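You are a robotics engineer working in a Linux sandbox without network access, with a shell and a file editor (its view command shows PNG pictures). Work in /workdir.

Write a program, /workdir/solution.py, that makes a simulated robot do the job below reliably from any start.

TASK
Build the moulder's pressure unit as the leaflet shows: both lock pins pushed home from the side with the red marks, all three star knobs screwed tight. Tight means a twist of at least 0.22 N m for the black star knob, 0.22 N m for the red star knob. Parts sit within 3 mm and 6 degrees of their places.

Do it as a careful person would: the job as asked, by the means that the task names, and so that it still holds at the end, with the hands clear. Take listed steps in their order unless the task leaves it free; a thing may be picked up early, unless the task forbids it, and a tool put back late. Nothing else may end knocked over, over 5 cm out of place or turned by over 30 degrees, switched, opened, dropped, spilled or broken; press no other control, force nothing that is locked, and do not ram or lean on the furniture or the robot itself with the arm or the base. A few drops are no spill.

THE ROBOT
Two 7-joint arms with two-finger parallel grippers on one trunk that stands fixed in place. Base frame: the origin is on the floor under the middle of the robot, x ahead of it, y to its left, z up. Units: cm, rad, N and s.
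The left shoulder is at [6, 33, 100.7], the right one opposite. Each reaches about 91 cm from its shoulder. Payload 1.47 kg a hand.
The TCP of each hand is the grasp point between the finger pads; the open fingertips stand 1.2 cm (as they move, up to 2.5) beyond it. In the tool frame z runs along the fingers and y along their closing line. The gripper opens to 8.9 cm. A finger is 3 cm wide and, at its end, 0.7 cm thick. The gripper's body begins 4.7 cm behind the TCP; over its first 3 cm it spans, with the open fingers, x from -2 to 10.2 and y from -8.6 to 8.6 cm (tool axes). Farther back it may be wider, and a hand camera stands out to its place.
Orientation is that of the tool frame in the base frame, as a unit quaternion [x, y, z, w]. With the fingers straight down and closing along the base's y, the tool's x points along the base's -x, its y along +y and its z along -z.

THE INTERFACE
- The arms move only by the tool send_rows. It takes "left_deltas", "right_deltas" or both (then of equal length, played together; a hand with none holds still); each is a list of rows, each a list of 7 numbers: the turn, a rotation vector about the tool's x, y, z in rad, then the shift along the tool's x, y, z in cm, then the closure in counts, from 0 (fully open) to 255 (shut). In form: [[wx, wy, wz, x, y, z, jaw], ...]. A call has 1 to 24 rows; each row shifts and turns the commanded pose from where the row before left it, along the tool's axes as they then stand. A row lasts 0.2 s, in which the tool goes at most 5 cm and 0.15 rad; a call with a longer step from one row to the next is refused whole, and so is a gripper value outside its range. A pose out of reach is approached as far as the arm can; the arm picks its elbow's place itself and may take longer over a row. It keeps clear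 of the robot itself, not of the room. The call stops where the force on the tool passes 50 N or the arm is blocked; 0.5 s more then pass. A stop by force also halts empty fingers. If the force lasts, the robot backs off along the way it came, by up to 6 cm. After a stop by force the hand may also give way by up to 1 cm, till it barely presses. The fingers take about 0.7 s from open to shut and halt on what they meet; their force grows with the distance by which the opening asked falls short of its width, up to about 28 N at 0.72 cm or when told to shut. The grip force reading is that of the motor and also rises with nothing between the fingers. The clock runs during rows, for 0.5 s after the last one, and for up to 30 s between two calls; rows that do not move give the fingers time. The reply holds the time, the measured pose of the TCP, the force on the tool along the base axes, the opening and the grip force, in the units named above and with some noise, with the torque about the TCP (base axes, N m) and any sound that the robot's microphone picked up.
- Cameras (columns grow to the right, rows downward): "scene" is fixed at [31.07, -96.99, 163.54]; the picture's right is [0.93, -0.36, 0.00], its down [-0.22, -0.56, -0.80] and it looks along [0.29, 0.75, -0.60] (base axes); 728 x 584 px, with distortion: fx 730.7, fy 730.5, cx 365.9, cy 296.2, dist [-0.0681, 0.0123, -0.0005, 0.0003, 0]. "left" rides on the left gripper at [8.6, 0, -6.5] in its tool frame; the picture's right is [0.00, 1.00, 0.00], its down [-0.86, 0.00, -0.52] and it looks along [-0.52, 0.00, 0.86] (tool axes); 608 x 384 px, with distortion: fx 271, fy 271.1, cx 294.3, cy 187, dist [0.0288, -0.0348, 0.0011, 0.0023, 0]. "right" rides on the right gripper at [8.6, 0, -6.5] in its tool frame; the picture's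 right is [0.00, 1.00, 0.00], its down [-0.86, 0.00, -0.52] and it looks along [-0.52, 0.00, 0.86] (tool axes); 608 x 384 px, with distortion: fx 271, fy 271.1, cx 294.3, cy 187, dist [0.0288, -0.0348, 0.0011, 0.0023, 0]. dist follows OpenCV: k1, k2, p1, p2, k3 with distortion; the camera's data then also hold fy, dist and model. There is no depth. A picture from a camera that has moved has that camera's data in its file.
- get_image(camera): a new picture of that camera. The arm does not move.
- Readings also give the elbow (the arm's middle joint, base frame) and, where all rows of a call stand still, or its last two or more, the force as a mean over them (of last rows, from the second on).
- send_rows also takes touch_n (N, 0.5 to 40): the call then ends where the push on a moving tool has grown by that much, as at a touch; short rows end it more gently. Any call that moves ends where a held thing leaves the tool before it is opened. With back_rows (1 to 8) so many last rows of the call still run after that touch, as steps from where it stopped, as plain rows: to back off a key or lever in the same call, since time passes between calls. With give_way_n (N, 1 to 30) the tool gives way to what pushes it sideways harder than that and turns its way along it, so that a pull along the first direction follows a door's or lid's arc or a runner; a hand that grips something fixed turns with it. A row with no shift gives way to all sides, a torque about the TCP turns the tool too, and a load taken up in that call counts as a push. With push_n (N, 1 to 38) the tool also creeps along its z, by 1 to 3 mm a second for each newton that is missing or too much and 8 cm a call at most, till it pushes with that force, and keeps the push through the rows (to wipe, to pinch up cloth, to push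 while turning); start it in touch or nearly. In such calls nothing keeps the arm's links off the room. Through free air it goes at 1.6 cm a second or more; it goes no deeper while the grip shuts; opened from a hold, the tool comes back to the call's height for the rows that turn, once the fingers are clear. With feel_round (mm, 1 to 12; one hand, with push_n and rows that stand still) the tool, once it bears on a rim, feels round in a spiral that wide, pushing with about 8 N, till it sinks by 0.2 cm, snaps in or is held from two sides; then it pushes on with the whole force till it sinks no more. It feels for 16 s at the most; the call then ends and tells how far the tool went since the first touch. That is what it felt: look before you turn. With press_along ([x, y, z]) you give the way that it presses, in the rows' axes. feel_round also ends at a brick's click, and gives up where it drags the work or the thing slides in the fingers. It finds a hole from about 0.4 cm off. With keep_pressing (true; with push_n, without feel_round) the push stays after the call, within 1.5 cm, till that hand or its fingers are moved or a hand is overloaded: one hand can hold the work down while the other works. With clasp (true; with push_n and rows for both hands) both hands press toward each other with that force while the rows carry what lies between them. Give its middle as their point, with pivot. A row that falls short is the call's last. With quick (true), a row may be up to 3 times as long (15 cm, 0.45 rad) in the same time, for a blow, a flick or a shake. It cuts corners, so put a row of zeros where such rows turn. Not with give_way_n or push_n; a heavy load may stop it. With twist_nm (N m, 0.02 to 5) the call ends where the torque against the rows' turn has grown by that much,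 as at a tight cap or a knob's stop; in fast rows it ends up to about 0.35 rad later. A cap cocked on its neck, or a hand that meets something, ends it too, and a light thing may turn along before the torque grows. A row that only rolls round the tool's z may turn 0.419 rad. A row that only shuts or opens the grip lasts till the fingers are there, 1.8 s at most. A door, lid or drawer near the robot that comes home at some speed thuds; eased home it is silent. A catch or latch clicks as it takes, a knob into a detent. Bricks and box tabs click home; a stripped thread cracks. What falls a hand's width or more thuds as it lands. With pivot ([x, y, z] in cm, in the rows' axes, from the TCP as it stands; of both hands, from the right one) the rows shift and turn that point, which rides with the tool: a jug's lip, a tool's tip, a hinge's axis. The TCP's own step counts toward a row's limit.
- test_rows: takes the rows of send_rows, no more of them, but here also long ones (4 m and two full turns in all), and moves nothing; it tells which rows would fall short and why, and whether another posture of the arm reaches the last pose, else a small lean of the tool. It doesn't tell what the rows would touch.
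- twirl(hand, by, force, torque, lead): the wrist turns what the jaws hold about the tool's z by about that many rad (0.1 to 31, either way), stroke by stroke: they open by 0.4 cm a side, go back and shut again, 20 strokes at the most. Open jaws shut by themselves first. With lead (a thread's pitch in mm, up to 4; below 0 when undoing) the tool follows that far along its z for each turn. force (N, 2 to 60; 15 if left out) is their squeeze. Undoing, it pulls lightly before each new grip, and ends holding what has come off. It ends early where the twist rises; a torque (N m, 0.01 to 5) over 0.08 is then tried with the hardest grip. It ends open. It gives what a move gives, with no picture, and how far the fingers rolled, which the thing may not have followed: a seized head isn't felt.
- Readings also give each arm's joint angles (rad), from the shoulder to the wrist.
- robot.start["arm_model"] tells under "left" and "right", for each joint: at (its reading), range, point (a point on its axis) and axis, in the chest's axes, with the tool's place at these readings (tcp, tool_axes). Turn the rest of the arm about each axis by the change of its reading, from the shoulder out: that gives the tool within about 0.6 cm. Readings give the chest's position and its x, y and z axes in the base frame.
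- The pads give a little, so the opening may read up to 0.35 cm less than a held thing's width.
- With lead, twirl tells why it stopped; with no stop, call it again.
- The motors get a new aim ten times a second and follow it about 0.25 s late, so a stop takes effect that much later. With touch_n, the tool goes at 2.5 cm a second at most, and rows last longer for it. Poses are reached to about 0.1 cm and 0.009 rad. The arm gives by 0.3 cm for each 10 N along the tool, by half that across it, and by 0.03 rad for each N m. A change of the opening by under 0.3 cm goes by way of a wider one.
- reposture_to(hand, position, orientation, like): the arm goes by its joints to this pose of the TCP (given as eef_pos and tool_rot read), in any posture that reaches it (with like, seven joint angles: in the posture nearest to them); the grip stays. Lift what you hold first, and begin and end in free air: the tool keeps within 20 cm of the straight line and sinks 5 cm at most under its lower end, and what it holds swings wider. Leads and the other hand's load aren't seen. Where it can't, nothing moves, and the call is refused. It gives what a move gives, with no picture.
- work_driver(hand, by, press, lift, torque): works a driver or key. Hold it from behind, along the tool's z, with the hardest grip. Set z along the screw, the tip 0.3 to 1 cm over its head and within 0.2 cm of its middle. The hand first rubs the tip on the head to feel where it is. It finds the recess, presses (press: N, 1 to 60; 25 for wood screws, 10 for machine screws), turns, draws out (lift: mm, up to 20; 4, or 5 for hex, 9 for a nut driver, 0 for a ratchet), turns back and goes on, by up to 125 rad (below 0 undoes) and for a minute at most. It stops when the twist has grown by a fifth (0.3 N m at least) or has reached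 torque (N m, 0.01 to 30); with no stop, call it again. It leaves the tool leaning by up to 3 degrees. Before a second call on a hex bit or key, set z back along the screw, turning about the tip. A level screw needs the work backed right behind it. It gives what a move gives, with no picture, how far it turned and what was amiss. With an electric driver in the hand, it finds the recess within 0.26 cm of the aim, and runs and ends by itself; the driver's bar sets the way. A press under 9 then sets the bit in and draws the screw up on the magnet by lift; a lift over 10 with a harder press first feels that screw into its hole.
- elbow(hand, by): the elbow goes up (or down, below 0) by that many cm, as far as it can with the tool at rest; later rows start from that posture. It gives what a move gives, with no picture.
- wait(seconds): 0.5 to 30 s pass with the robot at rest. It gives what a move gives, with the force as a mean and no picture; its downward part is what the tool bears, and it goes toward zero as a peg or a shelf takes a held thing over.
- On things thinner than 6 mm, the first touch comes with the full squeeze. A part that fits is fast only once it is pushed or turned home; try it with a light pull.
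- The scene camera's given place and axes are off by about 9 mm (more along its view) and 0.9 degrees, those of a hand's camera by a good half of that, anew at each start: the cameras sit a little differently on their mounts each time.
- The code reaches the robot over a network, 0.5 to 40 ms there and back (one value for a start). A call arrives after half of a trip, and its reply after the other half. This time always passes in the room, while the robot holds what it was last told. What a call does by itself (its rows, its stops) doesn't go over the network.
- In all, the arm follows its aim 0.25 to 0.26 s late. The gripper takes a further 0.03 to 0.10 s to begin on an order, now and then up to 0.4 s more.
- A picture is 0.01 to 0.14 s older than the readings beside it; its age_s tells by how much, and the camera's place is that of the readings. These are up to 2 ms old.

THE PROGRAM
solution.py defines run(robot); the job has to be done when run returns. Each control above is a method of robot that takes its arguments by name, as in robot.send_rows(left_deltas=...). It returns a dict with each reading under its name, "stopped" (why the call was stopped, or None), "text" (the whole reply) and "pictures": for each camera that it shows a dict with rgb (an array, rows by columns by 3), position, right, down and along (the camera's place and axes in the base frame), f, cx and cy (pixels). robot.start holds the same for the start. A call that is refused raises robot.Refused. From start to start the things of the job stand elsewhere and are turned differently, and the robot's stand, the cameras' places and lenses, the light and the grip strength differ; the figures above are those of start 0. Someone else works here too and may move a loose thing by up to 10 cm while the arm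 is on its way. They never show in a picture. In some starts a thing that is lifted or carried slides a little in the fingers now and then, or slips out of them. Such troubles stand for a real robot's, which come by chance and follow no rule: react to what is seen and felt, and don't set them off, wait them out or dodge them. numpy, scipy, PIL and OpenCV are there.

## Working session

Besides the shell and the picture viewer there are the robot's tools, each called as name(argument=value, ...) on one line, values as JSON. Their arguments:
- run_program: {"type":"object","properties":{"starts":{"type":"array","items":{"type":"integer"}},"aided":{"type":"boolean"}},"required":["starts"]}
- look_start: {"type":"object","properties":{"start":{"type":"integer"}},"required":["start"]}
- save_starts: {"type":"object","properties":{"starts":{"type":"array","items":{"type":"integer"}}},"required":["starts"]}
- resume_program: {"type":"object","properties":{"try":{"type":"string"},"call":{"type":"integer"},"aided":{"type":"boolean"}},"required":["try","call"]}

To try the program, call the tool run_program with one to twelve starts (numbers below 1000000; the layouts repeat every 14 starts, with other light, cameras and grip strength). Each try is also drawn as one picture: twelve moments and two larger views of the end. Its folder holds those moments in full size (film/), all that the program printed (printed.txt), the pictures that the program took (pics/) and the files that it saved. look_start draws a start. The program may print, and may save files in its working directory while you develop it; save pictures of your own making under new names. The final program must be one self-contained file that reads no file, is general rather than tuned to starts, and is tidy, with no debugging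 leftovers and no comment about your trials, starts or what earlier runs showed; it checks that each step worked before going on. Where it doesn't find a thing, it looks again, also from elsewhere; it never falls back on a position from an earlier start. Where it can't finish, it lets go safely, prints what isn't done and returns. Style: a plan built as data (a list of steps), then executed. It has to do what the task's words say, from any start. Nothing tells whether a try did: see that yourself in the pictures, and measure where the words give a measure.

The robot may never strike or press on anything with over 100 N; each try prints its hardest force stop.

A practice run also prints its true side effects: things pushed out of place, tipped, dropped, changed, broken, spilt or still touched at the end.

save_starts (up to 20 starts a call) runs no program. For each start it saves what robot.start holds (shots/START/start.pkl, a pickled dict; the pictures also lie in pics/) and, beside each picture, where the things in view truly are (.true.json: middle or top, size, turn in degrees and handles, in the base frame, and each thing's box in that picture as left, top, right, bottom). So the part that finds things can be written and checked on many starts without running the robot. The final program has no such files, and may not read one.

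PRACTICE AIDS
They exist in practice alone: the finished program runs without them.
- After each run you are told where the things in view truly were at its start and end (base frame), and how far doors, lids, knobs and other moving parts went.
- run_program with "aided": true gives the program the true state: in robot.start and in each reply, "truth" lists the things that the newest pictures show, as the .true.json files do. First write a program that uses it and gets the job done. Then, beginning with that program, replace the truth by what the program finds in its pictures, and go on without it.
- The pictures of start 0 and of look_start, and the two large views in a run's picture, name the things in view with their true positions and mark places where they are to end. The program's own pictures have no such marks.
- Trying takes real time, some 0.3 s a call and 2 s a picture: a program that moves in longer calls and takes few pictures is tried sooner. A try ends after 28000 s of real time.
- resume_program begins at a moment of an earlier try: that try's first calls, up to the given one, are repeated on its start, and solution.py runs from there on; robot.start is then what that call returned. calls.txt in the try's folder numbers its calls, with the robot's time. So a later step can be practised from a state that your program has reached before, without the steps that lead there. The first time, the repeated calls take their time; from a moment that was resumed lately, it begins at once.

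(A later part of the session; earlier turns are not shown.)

```bash
cd /workdir && cat src/d_arm.py
```

```text
# ---------------------------------------------------------------- arms

FULL_OPENING = 8.9
SHUT = 255


class Trouble(Exception):
    """A step did not go as meant."""


def tip_reach(opening):
    """How far the fingertips stand beyond the TCP."""
    return np.sqrt(5.5 ** 2 - (np.minimum(opening, FULL_OPENING) / 2 - 0.9) ** 2) - 3.0


def jaw_for(opening):
    return float(np.interp(opening, [0, 0.57, 1.18, 2.61, 4.67, 6.78, FULL_OPENING], [SHUT, 240, 220, 180, 120, 60, 0]))


def finger_shape(opening):
    """The fingers and their links, in the tool's frame."""
    s, tip, half = Shape(), tip_reach(opening), opening / 2
    knee_y, knee_z = np.interp(opening, [0, FULL_OPENING], [6.1, 8.7]), np.interp(opening, [0, FULL_OPENING], [-4.9, -7.8])
    spans = [(3.0, half, half + 0.75, tip), (3.0, half, half + 1.6, tip - 1.7)]
    for share in (0.33, 0.66, 1.0):
        spans.append((3.6, half, half + 1.6 + share * (knee_y - half - 1.6), tip - 3.6 + share * (knee_z - tip + 4.6)))
    for (width, inner, outer, end), side in itertools.product(spans, (-1, 1)):
        s.solid((width, outer - inner), end - 3.5, end, (0, side * (inner + outer) / 2))
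    return s


def housing_shape():
    """The gripper's body with its camera, and the wrist, in the tool's frame."""
    s = Shape().solid((4.0, 10.2), -7.7, -4.7).solid((7.4, 10.2), -11, -7.7).solid((2.3, 3.8), -13.6, -9.4, (-4.55, 0))
    s.solid((3.9, 6.0), -10, -4.7, (8.45, 0)).solid((4.0, 3.0), -13, -8.5, (5.5, 0))
    return s.solid((9, 9), -24, -11, is_round=True).solid((13, 13), -36, -24, is_round=True)


def leaning(position, towards, tilt):
    """A tool pose with the camera towards a heading and the fingers leaning that way from straight down."""
    a = np.radians(tilt)
    return frame(position, np.sin(a) * heading(towards) - np.cos(a) * Z, heading(towards - 90))


class Link:
    """The robot together with its latest readings."""

    def __init__(self, robot):
        self.robot = robot
        self.readings = dict(robot.start)

    def call(self, control, **arguments):
        try:
            reply = getattr(self.robot, control)(**arguments)
        except self.robot.Refused as refusal:
            raise Trouble(f"{control} was refused: {refusal}") from refusal
        self.readings.update(reply)
        return reply


class Arm:
    def __init__(self, link, side):
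        self.link, self.side = link, side
        self.sign = 1 if side == "left" else -1
        model, chest = link.readings["arm_model"][side], np.array(link.readings["chest position"])
        self.zero = np.array(model["at"])
        self.low, self.high = (np.array(model["range"]) + [0.12, -0.12]).T
        self.low[3] = 0.55
        self.points, self.axes = np.array(model["point"]) + chest, unit(model["axis"])
        self.home = pose(np.array(model["tcp"]) + chest, Rotation.from_matrix(np.array(model["tool_axes"]).T).as_matrix())
        self.shoulder = self.points[0]
        self.span = np.linalg.norm(self.forward(self.low)[1][0, 5] - self.shoulder)
        wrist = apply(inverse(self.home), self.points[5])
        self.wrist_aside, self.wrist_back = np.hypot(*wrist[:2]), -wrist[2]
        self.aim = self.tool
        self.jaw = jaw_for(self.opening)
        self.camera = Body(None, CAMERA, self)
        self.board_colours = []
        self.held, self.held_width = None, 0.0
        self.rest = leaning((42, 44 * self.sign, 104), 0, 10)

    def reading(self, name):
        return np.array(self.link.readings[f"{self.side}_{name}"], float)

    @property
    def tool(self):
        return pose(self.reading("eef_pos"), Rotation.from_quat(self.reading("tool_rot")).as_matrix())

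    @property
    def opening(self):
        return float(self.reading("opening"))

    @property
    def joints(self):
        return self.reading("joint angles")

    def pose_in(self, view=None):
        return view.tool if view is not None and view.arm is self else self.tool

    def bearing(self, position):
        return np.degrees(np.arctan2(position[1] - self.shoulder[1], position[0] - self.shoulder[0]))

    def spare_reach(self, tools):
        """How much farther the arm could stretch at each tool pose."""
        x, y, z = np.einsum("nij,ni->jn", tools[:, :3, :3], self.shoulder - tools[:, :3, 3])
        return self.span - np.hypot(np.hypot(x, y) - self.wrist_aside, z + self.wrist_back)

    def forward(self, joints):
        """Tool poses, and the points and axes of the joints, for rows of joint angles."""
        change = np.atleast_2d(joints) - self.zero
        T = np.tile(np.eye(4), (len(change), 1, 1))
        points, axes = np.empty((2, len(change), 7, 3))
        for j, (point, axis) in enumerate(zip(self.points, self.axes)):
            points[:, j], axes[:, j] = T[:, :3, :3] @ point + T[:, :3, 3], T[:, :3, :3] @ axis
            K, angle = skew(axis), change[:, j, None, None]
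            T[:, :3, :3] = T[:, :3, :3] @ (np.eye(3) + np.sin(angle) * K + (1 - np.cos(angle)) * K @ K)
            T[:, :3, 3] = points[:, j] - T[:, :3, :3] @ point
        return T @ self.home, points, axes

    def elbow_up(self, tools):
        """Rough joint angles for tool poses."""
        wrist = tools[:, :3, 3] - 12 * tools[:, :3, 2] - self.shoulder
        joints = np.tile([0, 0.4, 0, 1.4, 0, 1.3, 0], (len(tools), 1))
        joints[:, 0] = np.arctan2(wrist[:, 1], wrist[:, 0]) * self.axes[0, 2]
        T, _, axes = self.forward(joints)
        swing = unit(np.cross(tools[:, :3, 2], T[:, :3, 2])) * np.radians(angle_between(tools[:, :3, 2], T[:, :3, 2]))[:, None]
        wanted = Rotation.from_rotvec(swing).apply(tools[:, :3, 0])
        joints[:, 6] = np.arctan2((np.cross(T[:, :3, 0], wanted) * axes[:, 6]).sum(1), (T[:, :3, 0] * wanted).sum(1))
        return joints

    def solve(self, tools, like=None):
        """Joint angles for tool poses, like the given ones or with the elbow up; and whether each pose is reached."""
        tools = np.reshape(tools, (-1, 4, 4))
        joints = self.elbow_up(tools) if like is None else np.tile(like, (len(tools), 1))
        miss, busy = np.zeros(len(tools)), np.arange(len(tools))
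        for _ in range(30):
            joints = np.clip(joints, self.low, self.high)
            T, points, axes = self.forward(joints[busy])
            error = np.hstack([20 * rotation_vector(tools[busy, :3, :3] @ T[:, :3, :3].transpose(0, 2, 1)),
                               tools[busy, :3, 3] - T[:, :3, 3]])
            J = np.concatenate([20 * axes, np.cross(axes, T[:, None, :3, 3] - points)], 2)
            urge = (J @ error[..., None])[..., 0]
            J[((joints[busy] <= self.low) & (urge < 0)) | ((joints[busy] >= self.high) & (urge > 0))] = 0
            step = (J @ np.linalg.solve(J.transpose(0, 2, 1) @ J + 3 * np.eye(6), error[..., None]))[..., 0]
            joints[busy] += step / np.maximum(1, np.abs(step).max(1, keepdims=True) / 0.4)
            miss[busy] = np.linalg.norm(error, axis=1)
            busy = busy[miss[busy] > 0.02]
            if not len(busy):
                break
        return np.clip(joints, self.low, self.high), miss < 0.05

    def send(self, steps, **options):
        """Play rows made of these steps; returns why the robot stopped early, or None."""
        for first in range(0, len(steps), 24):
            batch = steps[first:first + 24]
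            reply = self.link.call("send_rows", **{f"{self.side}_deltas": [[*map(float, step), self.jaw] for step in batch]}, **options)
            for step in batch:
                self.aim = self.aim @ nudge(step)
            if reply["stopped"] or gap(self.aim, self.tool)[0] > 1.5:
                self.aim = self.tool
                return reply["stopped"] or "the hand fell short"
        return None

    def follow(self, *targets, pace=3.0, **options):
        """Go along straight lines through the targets, by pace cm a row."""
        steps, here = [], self.aim
        for target in targets:
            distance, angle = gap(here, target)
            count = int(max(1, np.ceil(distance / pace), np.ceil(angle / 7.5)))
            way = [blend(here, target, k / count) for k in range(count + 1)]
            steps += [step_of(inverse(a) @ b) for a, b in zip(way, way[1:])]
            here = target
        return self.send(steps, **options)

    def move(self, *targets, **options):
        stopped = self.follow(*targets, **options)
        if stopped:
            raise Trouble(f"the {self.side} hand was stopped: {stopped}")

    def creep(self, *targets, pace=0.5, touch=6.0):
        """Go gently through the targets, making up for the joints' lag; returns whether the hand met something."""
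        lag = self.aim @ inverse(self.tool)
        return self.follow(*[lag @ target for target in targets], pace=pace, touch_n=touch) is not None

    def roll(self, angle, pace, advance=0.0, **options):
        """Turn about the tool's z and advance along it; returns why the robot stopped early, or None."""
        count = int(np.ceil(abs(angle) / pace))
        return self.send([np.array([0, 0, angle, 0, 0, advance]) / count] * count, **options)

    def roll_back(self, target):
        """Go to a pose that differs from the present one by less than a turn backward about the tool's z."""
        angle = (np.radians(yaw_of(inverse(self.aim) @ target)) - 0.3) % (2 * np.pi) - 2 * np.pi + 0.3
        self.roll(angle, 0.4)
        self.move(target)

    def twist(self):
        """The torque about the vertical on the hand at rest."""
        self.link.call("wait", seconds=0.5)
        return self.reading("moment")[2]

    def swing(self, target, joints):
        """Go by the joints to the target, in the given posture; by rows along the same path if that is refused."""
        try:
            reply = self.link.call("reposture_to", hand=self.side, position=target[:3, 3].tolist(), like=joints.tolist(),
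                                   orientation=Rotation.from_matrix(target[:3, :3]).as_quat().tolist())
        except Trouble:
            return self.move(*self.forward(np.linspace(self.joints, joints, 13)[1:-1])[0], target)
        self.aim = self.tool if reply["stopped"] else target
        if reply["stopped"] or gap(self.tool, target)[0] > 1.5:
            raise Trouble(f"the {self.side} arm did not get through: {reply['stopped']}")

    def set_opening(self, opening):
        if self.jaw != jaw_for(opening):
            self.jaw = jaw_for(opening)
            self.send([np.zeros(6)])

    def look(self):
        self.link.call("wait", seconds=0.5)
        return View(self.link.call("get_image", camera=self.side)["pictures"][self.side], self)
```

```bash
cd /workdir && cat src/f_scene.py
```

```text
# ---------------------------------------------------------------- the things on the table

WORKSPACE = np.array([[48.0, 100.0], [-52.0, 72.0]])
TABLE_ROUND_BOARD = np.array([[-19.6, 28.0], [-55.0, 55.0]])
LIKELY, CREDIBLE, SURE = 0.3, 0.45, 0.62

# How far a part may be from its seat: turns (degrees) about and shifts (cm) along its own axes.
PLAY = {BED: ([0, 0, 0.3], [0.1, 0.1, 0.05]), PLATE: ([0, 0, 0.4], [0.06, 0.15, 0.02]), BAR: ([0, 0, 0.2], [0.05, 0.05, 0.02]),
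        UPRIGHT: ([0.2, 0.2, 0.5], [0.03, 0.03, 0]), PIN: ([0, 0, 0], [0.02, 0.02, 0.15]), GUIDE: ([0, 0, 0.2], [0.03, 0.03, 0])}


def ranks(merit, traits):
    """The rank by merit of each item among those with the same rounded traits."""
    groups = np.unique(np.rint(traits) + 0.0, axis=0, return_inverse=True)[1].ravel()
    order = np.lexsort((-merit, groups))
    return (np.arange(len(order)) - np.searchsorted(groups[order], groups[order]))[np.argsort(order)]


class Hunt:
    """A random search for the poses of a thing that best suit some views: lying in its usual ways, or (for a share
    of the tries) tumbled anyhow onto what is under it."""
    CELL = 0.4

    def __init__(self, scene, kind, sights, area, tumbled=0.6):
        self.kind, self.sights, self.tumbled, self.area = kind, sights, tumbled, area
        self.random, self.hull = np.random.default_rng(0), spread_out(kind.skin, 60)
        grid = np.stack(np.meshgrid(*[np.arange(*limits, self.CELL) for limits in area], indexing="ij"), -1)
        spots = grid.reshape(-1, 2)
        layers = [[body for body in scene.bodies if body.pose_in()[2, 3] < top] for top in (BOARD_TOP + SHOULDER, np.inf)]
        self.grounds = np.array([scene.ground(spots, filter(None, [scene.board, *bodies])).reshape(grid.shape[:2]) for bodies in layers])
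        self.grounds = ndimage.minimum_filter(self.grounds, (1, 2, 2))
        self.core = kind.shape.centres[0]
        seeds = np.column_stack([np.tile(spots, (4, 1)), np.tile(self.grounds.ravel(), 2)])
        seeds[:, 2] += np.repeat([0.2, 1.0], len(seeds) // 2) * self.random.uniform(0.3, 1 + 0.6 * min(kind.shape.radius, 5), len(seeds))
        odds = sights.mean(seeds, lambda view: view.likeness(kind.colour)) ** 3 * (scene.behind_board(seeds) < 3)
        self.seeds = seeds[odds > 0.03]
        self.odds = odds[odds > 0.03] * (0.02 + sights.mean(self.seeds, sights.clutter) * (kind.shape.halves[0, :2].min() < 2))

    def clearance(self, poses):
        """How high each pose is above the nearer of the two grounds: without the bar's storey, and with it."""
        points = apply_each(poses, self.hull)
        cells = np.clip(np.rint((points[..., :2] - self.area[:, 0]) / self.CELL).astype(int), 0, np.array(self.grounds.shape[1:]) - 1)
        low, high = (points[..., 2] - self.grounds[:, cells[..., 0], cells[..., 1]]).min(2)
        return np.where(np.abs(high) < np.abs(low), high, low)

    def sown(self, count):
        """Random poses on the ground at spots of the right colour, and which of them may tumble."""
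        free = self.random.random(count) < self.tumbled
        lays = np.array([rest[0][:3, :3] for rest in self.kind.rests])[self.random.integers(len(self.kind.rests), size=count)]
        leans = self.random.normal(size=(count, 3)) * (free * self.random.choice([0.1, 0.4, 1.5], count))[:, None]
        poses = np.tile(np.eye(4), (count, 1, 1))
        poses[:, :3, :3] = rotation(np.outer(self.random.uniform(0, 2 * np.pi, count), Z)) @ rotation(leans) @ lays
        poses[:, :3, 3] = self.random.choice(self.seeds, count, p=self.odds / self.odds.sum()) - poses[:, :3, :3] @ self.core
        poses[:, 2, 3] -= self.clearance(poses)
        return poses, free

    def varied(self, poses, free, size):
        """The poses, each shifted and turned a little at random, and a few turned end for end."""
        steps = size * self.random.normal(size=(len(poses), 6)) * (self.random.random((len(poses), 6)) < 0.6)
        steps[~free] *= [0, 0, 1, 1, 1, 0]
        middles, poses = poses[:, :3] @ np.r_[self.core, 1], poses.copy()
        poses[:, :3, :3] = rotation(1.3 * steps[:, :3] / self.kind.shape.radius) @ poses[:, :3, :3]
        poses[free & (self.random.random(len(poses)) < 0.1), :3, 1:3] *= -1
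        poses[:, :3, 3] = middles + steps[:, 3:] - poses[:, :3, :3] @ self.core
        clearance = self.clearance(poses)
        poses[:, 2, 3] += np.where(free, clearance.clip(-0.15, 0.4), 0) - clearance
        return poses

    def leads(self):
        """Spot by spot, the best poses found."""
        if not len(self.seeds):
            return
        poses, free = self.sown(40000)
        keep = np.argsort(-self.sights.colours(self.kind, poses, 8, 4))[:8000]
        poses, free = poses[keep], free[keep]
        for blur, count, size in ((4, 300, 0.5), (4, 150, 0.4), (3, 100, 0.3), (2, 60, 0.2), (1.5, 40, 0.12), (1, 40, 0)):
            poses = self.kind.righted(poses)
            merit = self.sights.colours(self.kind, poses) * (0.1 + self.sights.edges(self.kind, poses, blur)) * np.where(free, 0.92, 1)
            spots = poses[:, :3] @ np.r_[self.core, 1]
            merit *= ((spots[:, :2] > self.area[:, 0]) & (spots[:, :2] < self.area[:, 1])).all(1)
            keep = np.flatnonzero(ranks(merit, np.column_stack([spots / 1.5, 1.4 * poses[:, :3, 2], free])) == 0)
            keep = keep[np.argsort(-merit[keep] / (1 + 6 * ranks(merit[keep], spots[keep, :2] / 8) / count))[:count]]
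            poses, free, merit = poses[keep], free[keep], merit[keep]
            if size:
                brood = np.tile(np.arange(len(poses)), 3000 // count)
                poses, free = np.vstack([poses, self.varied(poses[brood], free[brood], size)]), np.r_[free, free[brood]]
        while len(poses):
            here = np.linalg.norm((poses - poses[0])[:, :2] @ np.r_[self.core, 1], axis=1) < 1 + 0.5 * self.kind.shape.radius
            good = here & (merit >= 0.7 * merit[0])
            yield [*poses[good & ~free][:2], *poses[good & free][:4]]
            poses, free, merit = poses[~here], free[~here], merit[~here]


class Scene:
    """Where everything is believed to be."""

    def __init__(self):
        self.board = None
        self.bodies = []

    def one(self, kind):
        return self.board if kind is BOARD else next(body for body in self.bodies if body.kind is kind)

    def loose(self, kind):
        return [body for body in self.bodies if body.kind is kind and body.parent is None]

    @contextlib.contextmanager
    def without(self, part):
        bodies, self.bodies = self.bodies, [body for body in self.bodies if body is not part]
        try:
            yield
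        finally:
            self.bodies = bodies

    def locate(self, seat):
        """The pose in which a part is let go at a seat, and the way into it, in the room."""
        host = self.one(seat.host).pose_in()
        return host @ seat.let_go, host[:3, :3] @ seat.way

    def distance(self, points, skip=None):
        """How far points are from the table and what is on it; exact up to a few centimetres."""
        x, y, z = flat = np.ascontiguousarray(points.reshape(-1, 3).T, np.float32)
        nearest = z - TABLE_TOP
        for body in filter(None, [self.board, *self.bodies]):
            if body is not skip and not isinstance(body.parent, Arm):
                shape, T = body.kind.shape, body.pose_in()
                middle, reach = apply(T, shape.middle).tolist(), (np.abs(T[:3, :3]) @ (shape.high - shape.middle) + 5).tolist()
                near = np.flatnonzero((np.abs(x - middle[0]) < reach[0]) & (np.abs(y - middle[1]) < reach[1]) & (z < middle[2] + reach[2]))
                if len(near):
                    nearest[near] = np.minimum(nearest[near], shape.distance((T[:3, :3].T @ (flat[:, near] - T[:3, 3:])).T))
        return nearest.reshape(points.shape[:-1])

    def behind_board(self, points):
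        """How deep points are in the space where the leaflet leans."""
        x, y, z = np.moveaxis(points if self.board is None else apply(inverse(self.board.local), points), -1, 0)
        return np.zeros_like(x) if self.board is None else np.maximum(0, np.minimum(y - 17.5 - 0.47 * (z + 1), 28 - np.abs(x)))

    def ground(self, spots, bodies=()):
        """The height of the table, the board or the bodies at each spot (x, y)."""
        points = np.column_stack([spots, np.full(len(spots), TABLE_TOP)])
        if self.board is None:
            return np.full(len(spots), BOARD_TOP)
        on_board = (np.abs(apply(inverse(self.board.local), points)[:, :2]) < BOARD.shape.high[:2]).all(1)
        heights = np.where(on_board, BOARD_TOP, TABLE_TOP)
        for body in bodies:
            T, shape = body.pose_in(), body.kind.shape
            eye = T[:3, 3] + 1000 * Z
            near, back = passing(shape, T, eye, unit(points - eye)), inverse(T)
            if len(near):
                entry = shape.entry(apply(back, eye), apply(back, points[near])).min(0)
                heights[near] = np.maximum(heights[near], eye[2] + entry * (TABLE_TOP - eye[2]))
        return heights

    def lies_flat(self, kind, T):
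        """Whether a thing at a pose lies on something in one of its usual ways."""
        usual = np.array([rest[0] for rest in kind.rests] + list(kind.holders))
        lean = np.abs(np.arcsin(usual[:, 2, :3].clip(-1, 1)) - np.arcsin(T[2, :3].clip(-1, 1)))[:, 2 * kind.round:]
        return lean.max(1).min() < 0.03 and abs(self.distance(apply(T, kind.skin)).min()) < 0.18

    def is_borne(self, kind, T):
        """Whether the weight of a thing at a pose is over the points at which it touches other things."""
        points = apply(T, kind.skin)
        distances = self.distance(points)
        touching = points[distances < 0.4, :2].astype(np.float32)
        return abs(distances.min()) < 0.4 and cv2.pointPolygonTest(cv2.convexHull(touching), points.mean(0)[:2].tolist(), True) > -0.6

    def best_of(self, kind, starts, sights):
        """The body that fits the views best from any of these poses, and its rating."""
        closest = closest_views(sights.views, apply(starts[0], kind.shape.middle))

        def fitted(start, flat, count=2, jump=5 + int(kind.shape.radius), reaches=(3,)):
            body, (lean, rise) = Body(kind, start), (0.5, 0.06) if flat else (5, 0.5)
            slack = body.slack([lean, lean, 6], [0.4, 0.4, rise], pose(apply(start, kind.shape.middle)))
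            fit(closest[:count], [body], {body: slack}, self.bodies, (jump,), reaches)
            support, shown = edge_support(closest[:count], [body], self.bodies)
            odds = (1 if flat else 0.92) * (1 if self.is_borne(kind, body.local) else 0.7) * shown / (shown + 6)
            return odds * support * np.sqrt(sights.colours(kind, body.local[None])[0]), body.local, flat

        rivals = [fitted(T @ turn(Z, spin), self.lies_flat(kind, T)) for T in starts for spin in kind.spins]
        _, T, flat = max(rivals, key=FIRST)
        rivals += [fitted(T @ pose(slide), flat) for slide in kind.slides]
        finalists = sorted(rivals, key=FIRST)[-3:]
        rating, T, _ = max((fitted(T, flat, 4, 4, (3, 2, 1.5, 1.5)) for _, T, flat in finalists), key=FIRST)
        return Body(kind, T), rating

    def search(self, kind, views, expected=(), favour=0.15, near=None, rounds=3):
        """The likeliest thing of a kind in the views (and near a point), other than the known bodies; and its rating.
        The expected poses are tried first, and with some favour."""
        table = self.board.local[:2, 3:] + TABLE_ROUND_BOARD
        area = table if near is None else np.clip(near[:2, None] + np.array([-14, 14]), table[:, :1], table[:, 1:])
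        sights, best = Sights(views, [self.board, *self.bodies]), (None, 0.0)

        def leads():
            for T in expected:
                yield [T], favour, [body for body in self.bodies if body.kind is kind]
            hunt = Hunt(self, kind, sights, area)
            for _ in range(rounds):
                for starts in itertools.islice(hunt.leads(), 4):
                    yield starts, 0.0, self.bodies

        for starts, bonus, others in leads():
            body, rating = self.best_of(kind, starts, sights)
            if rating + bonus > best[1] and not any(overlap(body, other) for other in others):
                best = body, rating + bonus
            if best[1] > SURE:
                break
        return best

    def keep_up(self, views):
        """Follow the loose things that the views show; someone may have moved them."""
        for body in [body for body in self.bodies if body.parent is None]:
            riders = [other for other in self.bodies if other.rides_on(body)]
            fit(views, riders, {body: body.slack([0, 0, 0.5], [0.1, 0.1, 0.01])}, self.bodies, reaches=(3, 2))
            support, shown = edge_support(views, riders, self.bodies)
            if body.kind is not BED and shown > 30 and support < 0.25:
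                with self.without(body):
                    found, rating = self.search(body.kind, views, near=body.local[:3, 3], rounds=1)
                body.local = found.local if rating > CREDIBLE else body.local

    def find_board(self, views):
        spots = np.stack(np.meshgrid(*[np.arange(*limits, 0.5) for limits in WORKSPACE], [BOARD_TOP]), -1)[:, :, 0]
        blue = Sights(views, ()).mean(spots.reshape(-1, 3), lambda view: view.likeness("blue"))
        blue = ndimage.binary_opening(blue.reshape(spots.shape[:2]) > 0.5, iterations=2)
        if blue.sum() < 2000:
            raise Trouble("the board is not in sight")
        centre, size, yaw = cv2.minAreaRect(spots[blue][:, :2].astype(np.float32))
        yaw = (yaw + 90 * (size[0] < size[1])) % 180 - 180
        self.board = Body(BOARD, shift(*centre, BOARD_TOP) @ turn(Z, yaw))
        fit(views, [self.board], {self.board: self.board.slack([0, 0, 2], [1, 1, 0])}, self.bodies, (12,), (5, 3, 2, 2))

    def find_pad(self, views):
        """Roughly where the bed's pad is."""
        starts = next(Hunt(self, PAD, Sights(views, ()), WORKSPACE, tumbled=0).leads(), None)
        if starts is None:
            raise Trouble("the bed is not in sight")
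        return Body(PAD, starts[0])

    def calibrate(self, views, pad):
        """Find how the cameras sit on the hands, and the bed, from views of the bed."""
        views = [view for view in views if np.linalg.norm(view.camera[:3, 3] - pad.local[:3, 3]) < 42]

        def mounts():
            return {view.arm.camera: view.arm.camera.slack([0.7] * 3, [0.6] * 3) for view in views}

        fit(views, [pad], {**mounts(), pad: pad.slack([0, 0, 3], [1, 1, 0])}, reaches=(20, 14, 8, 5, 3))
        beds = pad.local @ PAD.alike
        bed = Body(BED, beds[Sights(views, ()).colours(BED, beds).argmax()])
        fit(views, [bed], {**mounts(), bed: bed.slack([0, 0, 3], [1, 1, 0.02])}, reaches=(3, 2, 1.5, 1.5, 1.5))
        if min(edge_support([view for view in views if view.arm.camera is camera], [bed], ())[0] for camera in mounts()) < 0.45:
            raise Trouble("the views of the bed do not agree")
        return bed

    def add_parts(self, views):
        for kind in PARTS:
            for number in range(kind.count):
                body, rating = self.search(kind, views, [self.board.local @ T for T in kind.holders[number:number + 1]])
                if rating > CREDIBLE:
                    self.bodies.append(body)

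    def unit(self):
        return [body for body in self.bodies if body.rides_on(self.one(BED))]

    def track_unit(self, view, cm=0.3, degrees=1.0):
        """Fit the bed and the parts on it to a view; returns how well the view bears them out."""
        bed, members = self.one(BED), self.unit()
        fit([view], members, {bed: bed.slack([0, 0, degrees], [cm, cm, 0.02])}, self.bodies, (int(20 * cm), 4), (2,))
        slacks = {body: body.slack(*PLAY[body.kind], body.pose_in()) for body in members if body.kind in PLAY}
        fit([view], members, slacks, self.bodies, reaches=(2, 1.5, 1.5))
        return edge_support([view], members, self.bodies)[0]

    def find_unit(self, views):
        """Find the bed, with the parts on it, round where it was."""
        bed, steps = self.one(BED), np.arange(-12, 12.1, 0.6)
        top, before = next((body for body in self.unit() if body.kind is PLATE), Body(PAD, FLAT)), bed.local
        poses = np.array([shift(x, y) for x, y in itertools.product(steps, steps)])[:, None] @ before
        poses = (poses @ np.array([turn(Z, yaw) for yaw in range(-24, 25, 4)])).reshape(-1, 4, 4)
        sights = Sights(views, [body for body in self.bodies if not body.rides_on(bed)])
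        bed.local = poses[sights.colours(top.kind, poses @ top.local).argmax()]
        for view in views:
            self.track_unit(view, 0.8, 3.0)
        if edge_support(views, self.unit(), self.bodies)[0] < 0.45:
            bed.local = before
            raise Trouble("the unit is nowhere to be seen")

    def showing(self, part, eye):
        """The share of a part that other things leave to be seen from a point."""
        points = apply(part.pose_in(), part.kind.skin)
        hidden = np.zeros(len(points), bool)
        for body in self.bodies:
            if body is not part:
                back = inverse(body.pose_in())
                hidden |= body.kind.shape.hides(apply(back, eye), apply(back, points))
        return 1 - hidden.mean()

    def track(self, view, part, about, trials, sights=None):
        """Fit a part to a view, from each of some (start, degrees, cm, handicap) with that slack about a frame;
        returns how well the view bears out the best of them."""
        found = []
        for (start, degrees, cm, handicap), spin in itertools.product(trials, part.kind.spins):
            part.local = start @ turn(Z, spin)
            slack = joined(part.slack(degrees, cm, about), part.slack([0, 0, 8 * part.kind.round], [0, 0, 0], part.pose_in()))
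            fit([view], [part], {part: slack}, self.bodies, (int(3 + 30 * max(cm)), 4), (3, 2, 1.5, 1.5))
            support = edge_support([view], [part], self.bodies)[0]
            if sights:
                support *= min(1, 0.3 + sights.colours(part.kind, part.pose_in()[None], least=1)[0])
            found.append((support - handicap, support, part.local))
        _, support, part.local = max(found, key=FIRST)
        return support

    def track_held(self, view, part, doubtful=False):
        """Fit a part in the hand, where it was or where it may have slid or swung. A picture tells little of its
        distance."""
        sight = apply(part.pose_in(view), part.kind.shape.middle) - view.camera[:3, 3]
        pinch = shift(z=tip_reach(view.arm.opening) - 0.6)
        about, before = frame(apply(view.tool @ pinch, (0, 0, 0)), sight, view.tool[:3, 1]), part.local
        down = -view.tool[2, :3] * [1, 0, 1]
        trials = [(before, [0.7, 0.7, 0.7], [0.12, 0.06, 0.05], 0), (before, [4, 7, 4], [0.6, 0.1, 0.15], 0.08)]
        slid = [moved(before, slide * down) for slide in np.arange(0.3, 3.1, 0.3)]
        trials += [(start, [1, 2, 1], [0.15, 0.06, 0.1], 0.1) for start in slid if is_pinched(part.kind, start, view.arm.opening)]
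        support = self.track(view, part, about, trials)
        if doubtful or support < 0.45:
            along = before[:3, np.argmax(part.kind.shape.high)]
            slides = [0.8 * down, *np.outer(np.arange(-2, 3) * part.kind.shape.radius / 4, along)]
            starts = [moved(pinch @ turn(Y, swing) @ inverse(pinch) @ before, slide) for swing in range(-60, 61, 15) for slide in slides]
            trials = [(start, [3, 7, 3], [0.6, 0.1, 0.4], 0.12) for start in starts]
            support = self.track(view, part, about, [(part.local, [0.3] * 3, [0.03] * 3, 0), *trials])
        return support

    def track_placed(self, view, part, seat):
        """Fit a part that has been let go: where it should be, nearby, or anywhere on the way into its seat."""
        trials = [(part.local, [1, 1, 1], [0.1, 0.1, 0.1], 0), (part.local, [5, 5, 3], [0.5, 0.5, 0.5], 0.08)]
        trials += [(part.kind.nearest_like(seat.drawn_out(out), part.local), [3, 3, 2], [0.2, 0.2, 0.2], 0.1)
                   for out in np.arange(0, seat.depth, 0.5)]
        sights = Sights([view], [body for body in self.bodies if body is not part])
        return self.track(view, part, pose(apply(part.pose_in(), part.kind.shape.middle)), trials, sights)


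def is_pinched(kind, T, opening):
    """Whether a thing at a pose in the tool's frame touches both pads."""
    x, y, z = apply(T, kind.skin).T
    y = y[(np.abs(x) < 1.7) & (z < tip_reach(opening) + 0.2)]
    return len(y) > 0 and np.ptp(y) > opening - 0.5


def overlap(a, b):
    """Whether two bodies are deep in each other."""
    return b.kind.shape.distance(apply(inverse(b.pose_in()) @ a.pose_in(), np.vstack([a.kind.skin, a.kind.shape.centres]))).min() < -0.23


def closest_views(views, point):
    """The views, with those that show a point first and the closest foremost."""
    def hidden(view):
        return not (view.project(point[None], 10)[2][0] and view.meet(point[None], ())[0] > 1)

    return sorted(views, key=lambda view: (hidden(view), np.linalg.norm(view.camera[:3, 3] - point)))
```

```bash
cd /workdir && cat tmp/ed.py && cat tmp/t42.py && cat tmp/t43.py && cat tmp/t25.py && cat tmp/devwrap.py
```

```text
def sub(f,a,b,n=1):
    p='/workdir/'+(f if '/' in f else 'src/'+f+'.py'); s=open(p).read()
    assert s.count(a)>=1,(f,a[:60]); assert n==0 or s.count(a)==n,(f,a[:60],s.count(a)); open(p,'w').write(s.replace(a,b))
def between(f,a,z,b):
    """replace from a up to (not including) z"""
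    p='/workdir/'+(f if '/' in f else 'src/'+f+'.py'); s=open(p).read(); i=s.index(a); k=s.index(z,i); open(p,'w').write(s[:i]+b+s[k:])
# planner on dropped parts
exec(open('/workdir/tmp/drop.py').read().split("if __name__=='__main__':\n    out")[0])
D=pickle.load(open('/workdir/tmp/drops.pkl','rb'))
def gd(c): return f"{c.arm.side[0]}{c.cost:.1f}w{c.grips.width}g{c.grips.gap}"
def case(key):
    A,S,seat=stage(*key[:2]); part=S.loose(seat.kind)[0]; part.local=part.kind.righted(D[key][None])[0]
    for other in S.loose(seat.kind)[1:]: other.parent=S.board; other.local=inverse(S.board.local)@other.local
    return A,S,seat,part
def where(S,part):
    T=inverse(S.one(BED).local)@part.local; return f"bed{apply(T,part.kind.shape.middle).round(1)} x{part.local[0,3]:.0f} t{angle_between(T[:3,2],Z):.0f}"
def trial(key):
    A,S,seat,part=case(key); P=Planner(S); AR=list(A.values()); o=where(S,part)+' '
    for k in range(6):
        if part.local[2,3]<70: return None,o
        try: leg=P.next_leg(AR,[part],seat)
        except Trouble as t: return False,o+'NONE'
        c=leg.carry; o+=gd(c)
        if leg.stop is seat: return True,o
        if leg.stop is None:
            if c.grips.width<0.2:
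                t0=part.local@c.grip; part.local=settle(S,part,part.local,pusher=(finger_shape(0),[t0,c.goal]),secs=.7)
            else: part.local=settle(S,part,moved(c.goal@inverse(c.grip),.2*Z),secs=.7)
            part.local=part.kind.righted(part.local[None])[0]; o+=f' SHOVE {where(S,part)} '
        else: part.local=S.board.local@leg.stop.home; o+=f' via t{angle_between(part.local[:3,2],Z):.0f} '
    return False,o+'LOOP'
if __name__=='__main__':
  steps,seeds=eval(sys.argv[1]),eval(sys.argv[2])
  for upto in steps:
    res=[]; t00=time.time()
    for key in [k for k in D if k[1]==upto and k[2] in seeds]:
        t0=time.time(); ok,o=trial(key); res.append((ok,'via' in o,'SHOVE' in o))
        if ok is False or len(sys.argv)>3: print('   ',key,o,'%.0fs'%(time.time()-t0),flush=True)
    print(PLAN[upto].name,'ok',sum(r[0] is True for r in res),'fail',sum(r[0] is False for r in res),'via',sum(r[1] for r in res),'shove',sum(r[2] for r in res),'%.0fs'%(time.time()-t00),flush=True)
exec(open('/workdir/tmp/t42.py').read().split("if __name__=='__main__':\n  steps")[0])
for key in eval(sys.argv[1]):
    A,S,seat,part=case(key); P=Planner(S); AR=list(A.values()); pts=apply(part.local,part.kind.skin)
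    print(key,where(S,part),'axis',(inverse(S.one(BED).local)@part.local)[:3,2],'near',{b.kind.name[-6:]:round(float(d),1) for b in [S.board,*S.bodies] if b is not part and (d:=b.kind.shape.distance(apply(inverse(b.pose_in()),pts)).min())<2})
    for ch in grips_for(part.kind):
        o=f"   w{ch.width} g{ch.gap} n{len(ch.poses)}"
        for arm in AR:
            t0=time.time(); tools,c=P.pick_costs(arm,part,ch); t1=time.time(); tot=c+ch.costs[:,None]
            cost,i=P.best_pose(arm,tools.reshape(-1,4,4),tot.ravel(),ch.width,ch.gap,[2*Z],part,60)
            o+=f" | {arm.side[0]} rough {np.isfinite(c).sum()} min {tot.min():.1f} exact {cost:.1f} {t1-t0:.1f}s {time.time()-t1:.1f}s"
        print(o)
exec(open('/workdir/tmp/t11.py').read().split('def cdesc')[0])
def cd(c): return f"{c.arm.side[0]}{c.cost:.1f}{desc(c.part.pose_in()@c.grip,c.arm)}"
for L in eval(sys.argv[1]):
    A,S=scene_of(L); P=Planner(S); AR=list(A.values()); o=f"L{L} "; t0=time.time()
    for st in PLAN[1:16]:
        seat=st.arguments[0]
        for k in range(4):
            leg=P.next_leg(AR,S.loose(seat.kind),seat); c=leg.carry
            if leg.stop is seat: break
            o+=f"[{'drag' if leg.stop is None else 'via'} {seat.kind.name[-4:]} {leg.cost:.1f} {cd(c)} {(c.goal-c.part.local@c.grip)[:2,3].round()}] "
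            c.part.local=moved(c.goal@inverse(c.grip),-.3*Z) if leg.stop is None else S.board.local@leg.stop.home
        if st is PLAN[1]: continue
        o+=(seat.kind.name.split()[-1][:3]+':'+cd(c)+' ')*int(c.cost>2.2 or seat.kind is BAR)
        c.part.parent=S.one(seat.host); c.part.local=seat.home
        if seat.kind is PIN and not P.push(AR,c.part,seat): o+='push NONE '
    for st in PLAN[16:]:
        seat=st.arguments[0]; p=[b for b in S.bodies if b.local is seat.home][0]
        if not P.push(AR,p,seat): o+='late push NONE '
    print(o,'%.0fs'%(time.time()-t0),flush=True)
# dev-only logging: wraps the job's methods, saves pictures and states
import pickle,time,traceback,sys
np.set_printoptions(precision=2,suppress=True,linewidth=200)
DEV=dict(swings=1,pics=[],truth=[],calls=0,t0=time.time(),states={})
NAMES={'moulder bed':BED,'side guide':GUIDE,'bridge upright':UPRIGHT,'lock pin':PIN,'nylon washer':WASHER,'pressure plate':PLATE,'gap sleeve':SLEEVE,'bridge bar':BAR,'black star knob':BLACK_KNOB,'red star knob':RED_KNOB,'blue parts board':BOARD}
KINDS={k.name:k for k in NAMES.values()}
LOG=open('log.txt','w')
def log(*a):
    j=DEV.get('job'); t=j.arms[0].link.readings['time_s'] if j else 0
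    print(f"[{DEV['calls']} {t:.0f}s]",*a,file=LOG,flush=True)
_print=print
def print(*a,**k):
    _print(*a,**k)
    if 'file' not in k: log('!!',*a)
    if sys.exc_info()[0] not in (None,Trouble) and 'file' not in k: log(traceback.format_exc())
def err(body):
    ts=[t for t in DEV['truth'] if NAMES.get(t['name']) is body.kind]
    if not ts: return ''
    T=body.pose_in(); c=apply(T,body.kind.shape.middle); t=min(ts,key=lambda t:np.linalg.norm(t['centre']-c))
    yaw='' if body.kind.round else ' y%.1f'%((yaw_of(T)-t['yaw']+90)%180-90)
    return f"err{c-t['centre']} t{angle_between(T[:3,2],Z):.0f}/{t['tilt']}{yaw}"
def snapshot(j):
    B=j.scene.bodies
    par=lambda b:None if b.parent is None else b.parent.side if isinstance(b.parent,Arm) else B.index(b.parent) if b.parent in B else None
    seats=[s.arguments[0] if s.arguments else None for s in PLAN]
    return dict(board=j.scene.board and j.scene.board.local,bodies=[(b.kind.name,b.local,par(b)) for b in B],seated={seats.index(s):B.index(b) for s,b in j.seated.items() if b in B},
        arms={a.side:(a.camera.local,list(a.board_colours),a.jaw,a.held_width,a.aim) for a in j.arms},calls=DEV['calls'])
def restore(j,st):
    A={a.side:a for a in j.arms}; j.scene.board=None if st['board'] is None else Body(BOARD,st['board']); B=j.scene.bodies=[Body(KINDS[n],T) for n,T,_ in st['bodies']]
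    for a in j.arms: a.held=None
    for b,(_,_,p) in zip(B,st['bodies']):
        b.parent=None if p is None else A[p] if isinstance(p,str) else B[p]
        if isinstance(p,str): A[p].held=b
    j.seated={PLAN[i].arguments[0]:B[k] for i,k in st['seated'].items()}
    for s,(c,bc,jaw,w,aim) in st['arms'].items(): a=A[s]; a.camera.local,a.board_colours,a.jaw,a.held_width,a.aim=c,list(bc),jaw,w,aim
def wrap(cls,name,after=None,before=None):
    f=getattr(cls,name)
    def g(self,*a,**k):
        pre=before(self,*a,**k) if before else None
        r=f(self,*a,**k)
        if after: after(self,r,pre,*a,**k)
        return r
    setattr(cls,name,g)
def on_call(self,r,pre,control,**k):
    DEV['calls']+=1
    if control=='get_image':
        DEV['truth']=r.get('truth') or []; s=k['camera']; p=dict(r['pictures'][s]); p['rgb']=cv2.imencode('.png',p['rgb'])[1]
        p.update(cam=s,truth=DEV['truth'],readings={k:v for k,v in self.readings.items() if k.startswith(('left','right'))},state=snapshot(DEV['job']))
        with open('pics.pkl','ab') as f: pickle.dump(p,f)
        DEV['pics'].append(1)
    elif r['stopped'] and 'as was asked' not in r['stopped']: log('   stop:',r['stopped'][:150])
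    for w in('thud','crack','click'):
        if w in r['text']: i=r['text'].index(w); log('   SOUND',r['text'][max(0,i-60):i+60].replace('\n',' '))
wrap(Link,'call',on_call)
pic=lambda:f"#{len(DEV['pics'])-1}"
def lean(T,arm): return "(%.0f,%.0f h%.0f)"%(*np.degrees(np.arcsin(T[2,:2].clip(-1,1))),(yaw_of(T@turn(Z,90))+90-arm.bearing(T[:3,3])+180)%360-180)
wrap(Scene,'search',lambda s,r,p,kind,*a,**k:log(f"  search {kind.name} {pic()} {r[1]:.2f}",r[0] and (r[0].local[:3,3],err(r[0]))) if len(a[0])!=8 or r[1]<0.5 else 0)
wrap(Scene,'track_unit',lambda s,r,p,v,*a,**k:log(f"  unit {pic()} {r:.2f} moved",step_of(inverse(p)@s.one(BED).local)[2:]*[57.3,1,1,1],err(s.one(BED))) if DEV.get('lastunit') is not v and not DEV.update(lastunit=v) else 0,lambda s,*a,**k:s.one(BED).local)
def moved_by(part,p):
    d=step_of(part.kind.nearest_like(part.local,p)@inverse(p)); c=apply(part.local,part.kind.shape.middle)-apply(p,part.kind.shape.middle); return f"d{c} r{np.degrees(d[:3]).round(1)}"
wrap(Scene,'track_held',lambda s,r,p,v,part,*a:log(f"  held {pic()} {r:.2f}",moved_by(part,p),err(part),'open',v.arm.opening),lambda s,v,part,*a:part.local)
wrap(Scene,'track_placed',lambda s,r,p,v,part,seat:log(f"  placed {pic()} {r:.2f}",moved_by(part,p),err(part)),lambda s,v,part,seat:part.local)
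wrap(Job,'pick',lambda j,r,p,c:log('  picked' if r else '  replan',c.arm.opening),lambda j,c:log(f" pick {c.part.kind.name} {c.arm.side} {c.cost:.1f} at {c.part.local[:3,3]}",lean(c.part.local@c.grip,c.arm),lean(c.goal,c.arm)))
wrap(Job,'press_in',lambda j,r,p,arm,seat,goal:log('  press_in',r,'off',(arm.tool-goal)[:3,3],'F',arm.reading('contact_force'),'M',arm.reading('moment')))
wrap(Job,'inspect',lambda j,r,p,arm,seat,out:log('  inspect out %.2f'%r) if seat.kind is PIN or abs(r-out)>.12 else 0)
wrap(Arm,'creep',lambda a,r,p,*t,**k:log('   touch' if r else '   NOtouch',k.get('touch',6),'short',(a.tool-t[-1])[:3,3],'F',a.reading('contact_force')) if r or k.get('pace')==0.15 else 0)
wrap(Arm,'creep',lambda a,r,p,*t,**k:DEV.update(creep=(t[-1],a.tool)))
wrap(Arm,'set_opening',lambda a,r,p,o:log('   shut',a.opening,'before',step_of(inverse(DEV['creep'][0])@DEV['creep'][1])[3:],'after',step_of(inverse(DEV['creep'][0])@a.tool)*np.r_[[57]*3,1,1,1],'F',a.reading('contact_force')) if o==0 and gap(DEV['creep'][0],a.tool)[0]<1 else 0)
wrap(Job,'push_pin',lambda j,r,p,seat,push:log('  pushed, felt out %.2f'%r,push.arm.side,lean(push.goal,push.arm)))
wrap(Arm,'swing',lambda a,r,p,*t:log('   swing %.0f cm %.1f s'%(gap(p[0],a.tool)[0],a.link.readings['time_s']-p[1])) if a.held and DEV.get('swings') else 0,lambda a,*t:(a.tool,a.link.readings['time_s']))
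wrap(Arm,'twist',lambda a,r,p:DEV.setdefault('tw',[]).append(r))
wrap(Job,'tighten',lambda j,r,p,arm:log('  tighten',r,np.array(DEV.pop('tw'))))
wrap(Job,'run_down',lambda j,r,p,arm,start,t:log('  run_down',arm.side,lean(start,arm),'calls',DEV['calls']-p),lambda *a:DEV['calls'])
wrap(Job,'__init__',lambda j,r,p,robot:DEV.update(job=j))
def on_step(j,step):
    n=PLAN.index(step); log(f"== {n} {step.name} real {time.time()-DEV['t0']:.0f}"); DEV['states'][n]=snapshot(j); pickle.dump(DEV['states'],open('states.pkl','wb'))
wrap(Job,'attempt',None,on_step)
def dev_run(robot,resume=None,last=99):
    if 'arm_model' not in robot.start: robot.start['arm_model']=pickle.load(open('/workdir/shots/0/start.pkl','rb'))['arm_model']
    job=Job(robot); first=0
    if resume:
        st=pickle.load(open(f'/workdir/runs/{resume[0]}/states.pkl','rb'))[resume[1]]; restore(job,st); first=resume[1]; DEV['calls']=st['calls']
    try:
        for step in PLAN[first:last+1]:
            if not job.attempt(step): print('Not done',step.name); break
        job.withdraw(); log('end real %.0f'%(time.time()-DEV['t0']))
    except Exception: print(traceback.format_exc())
```

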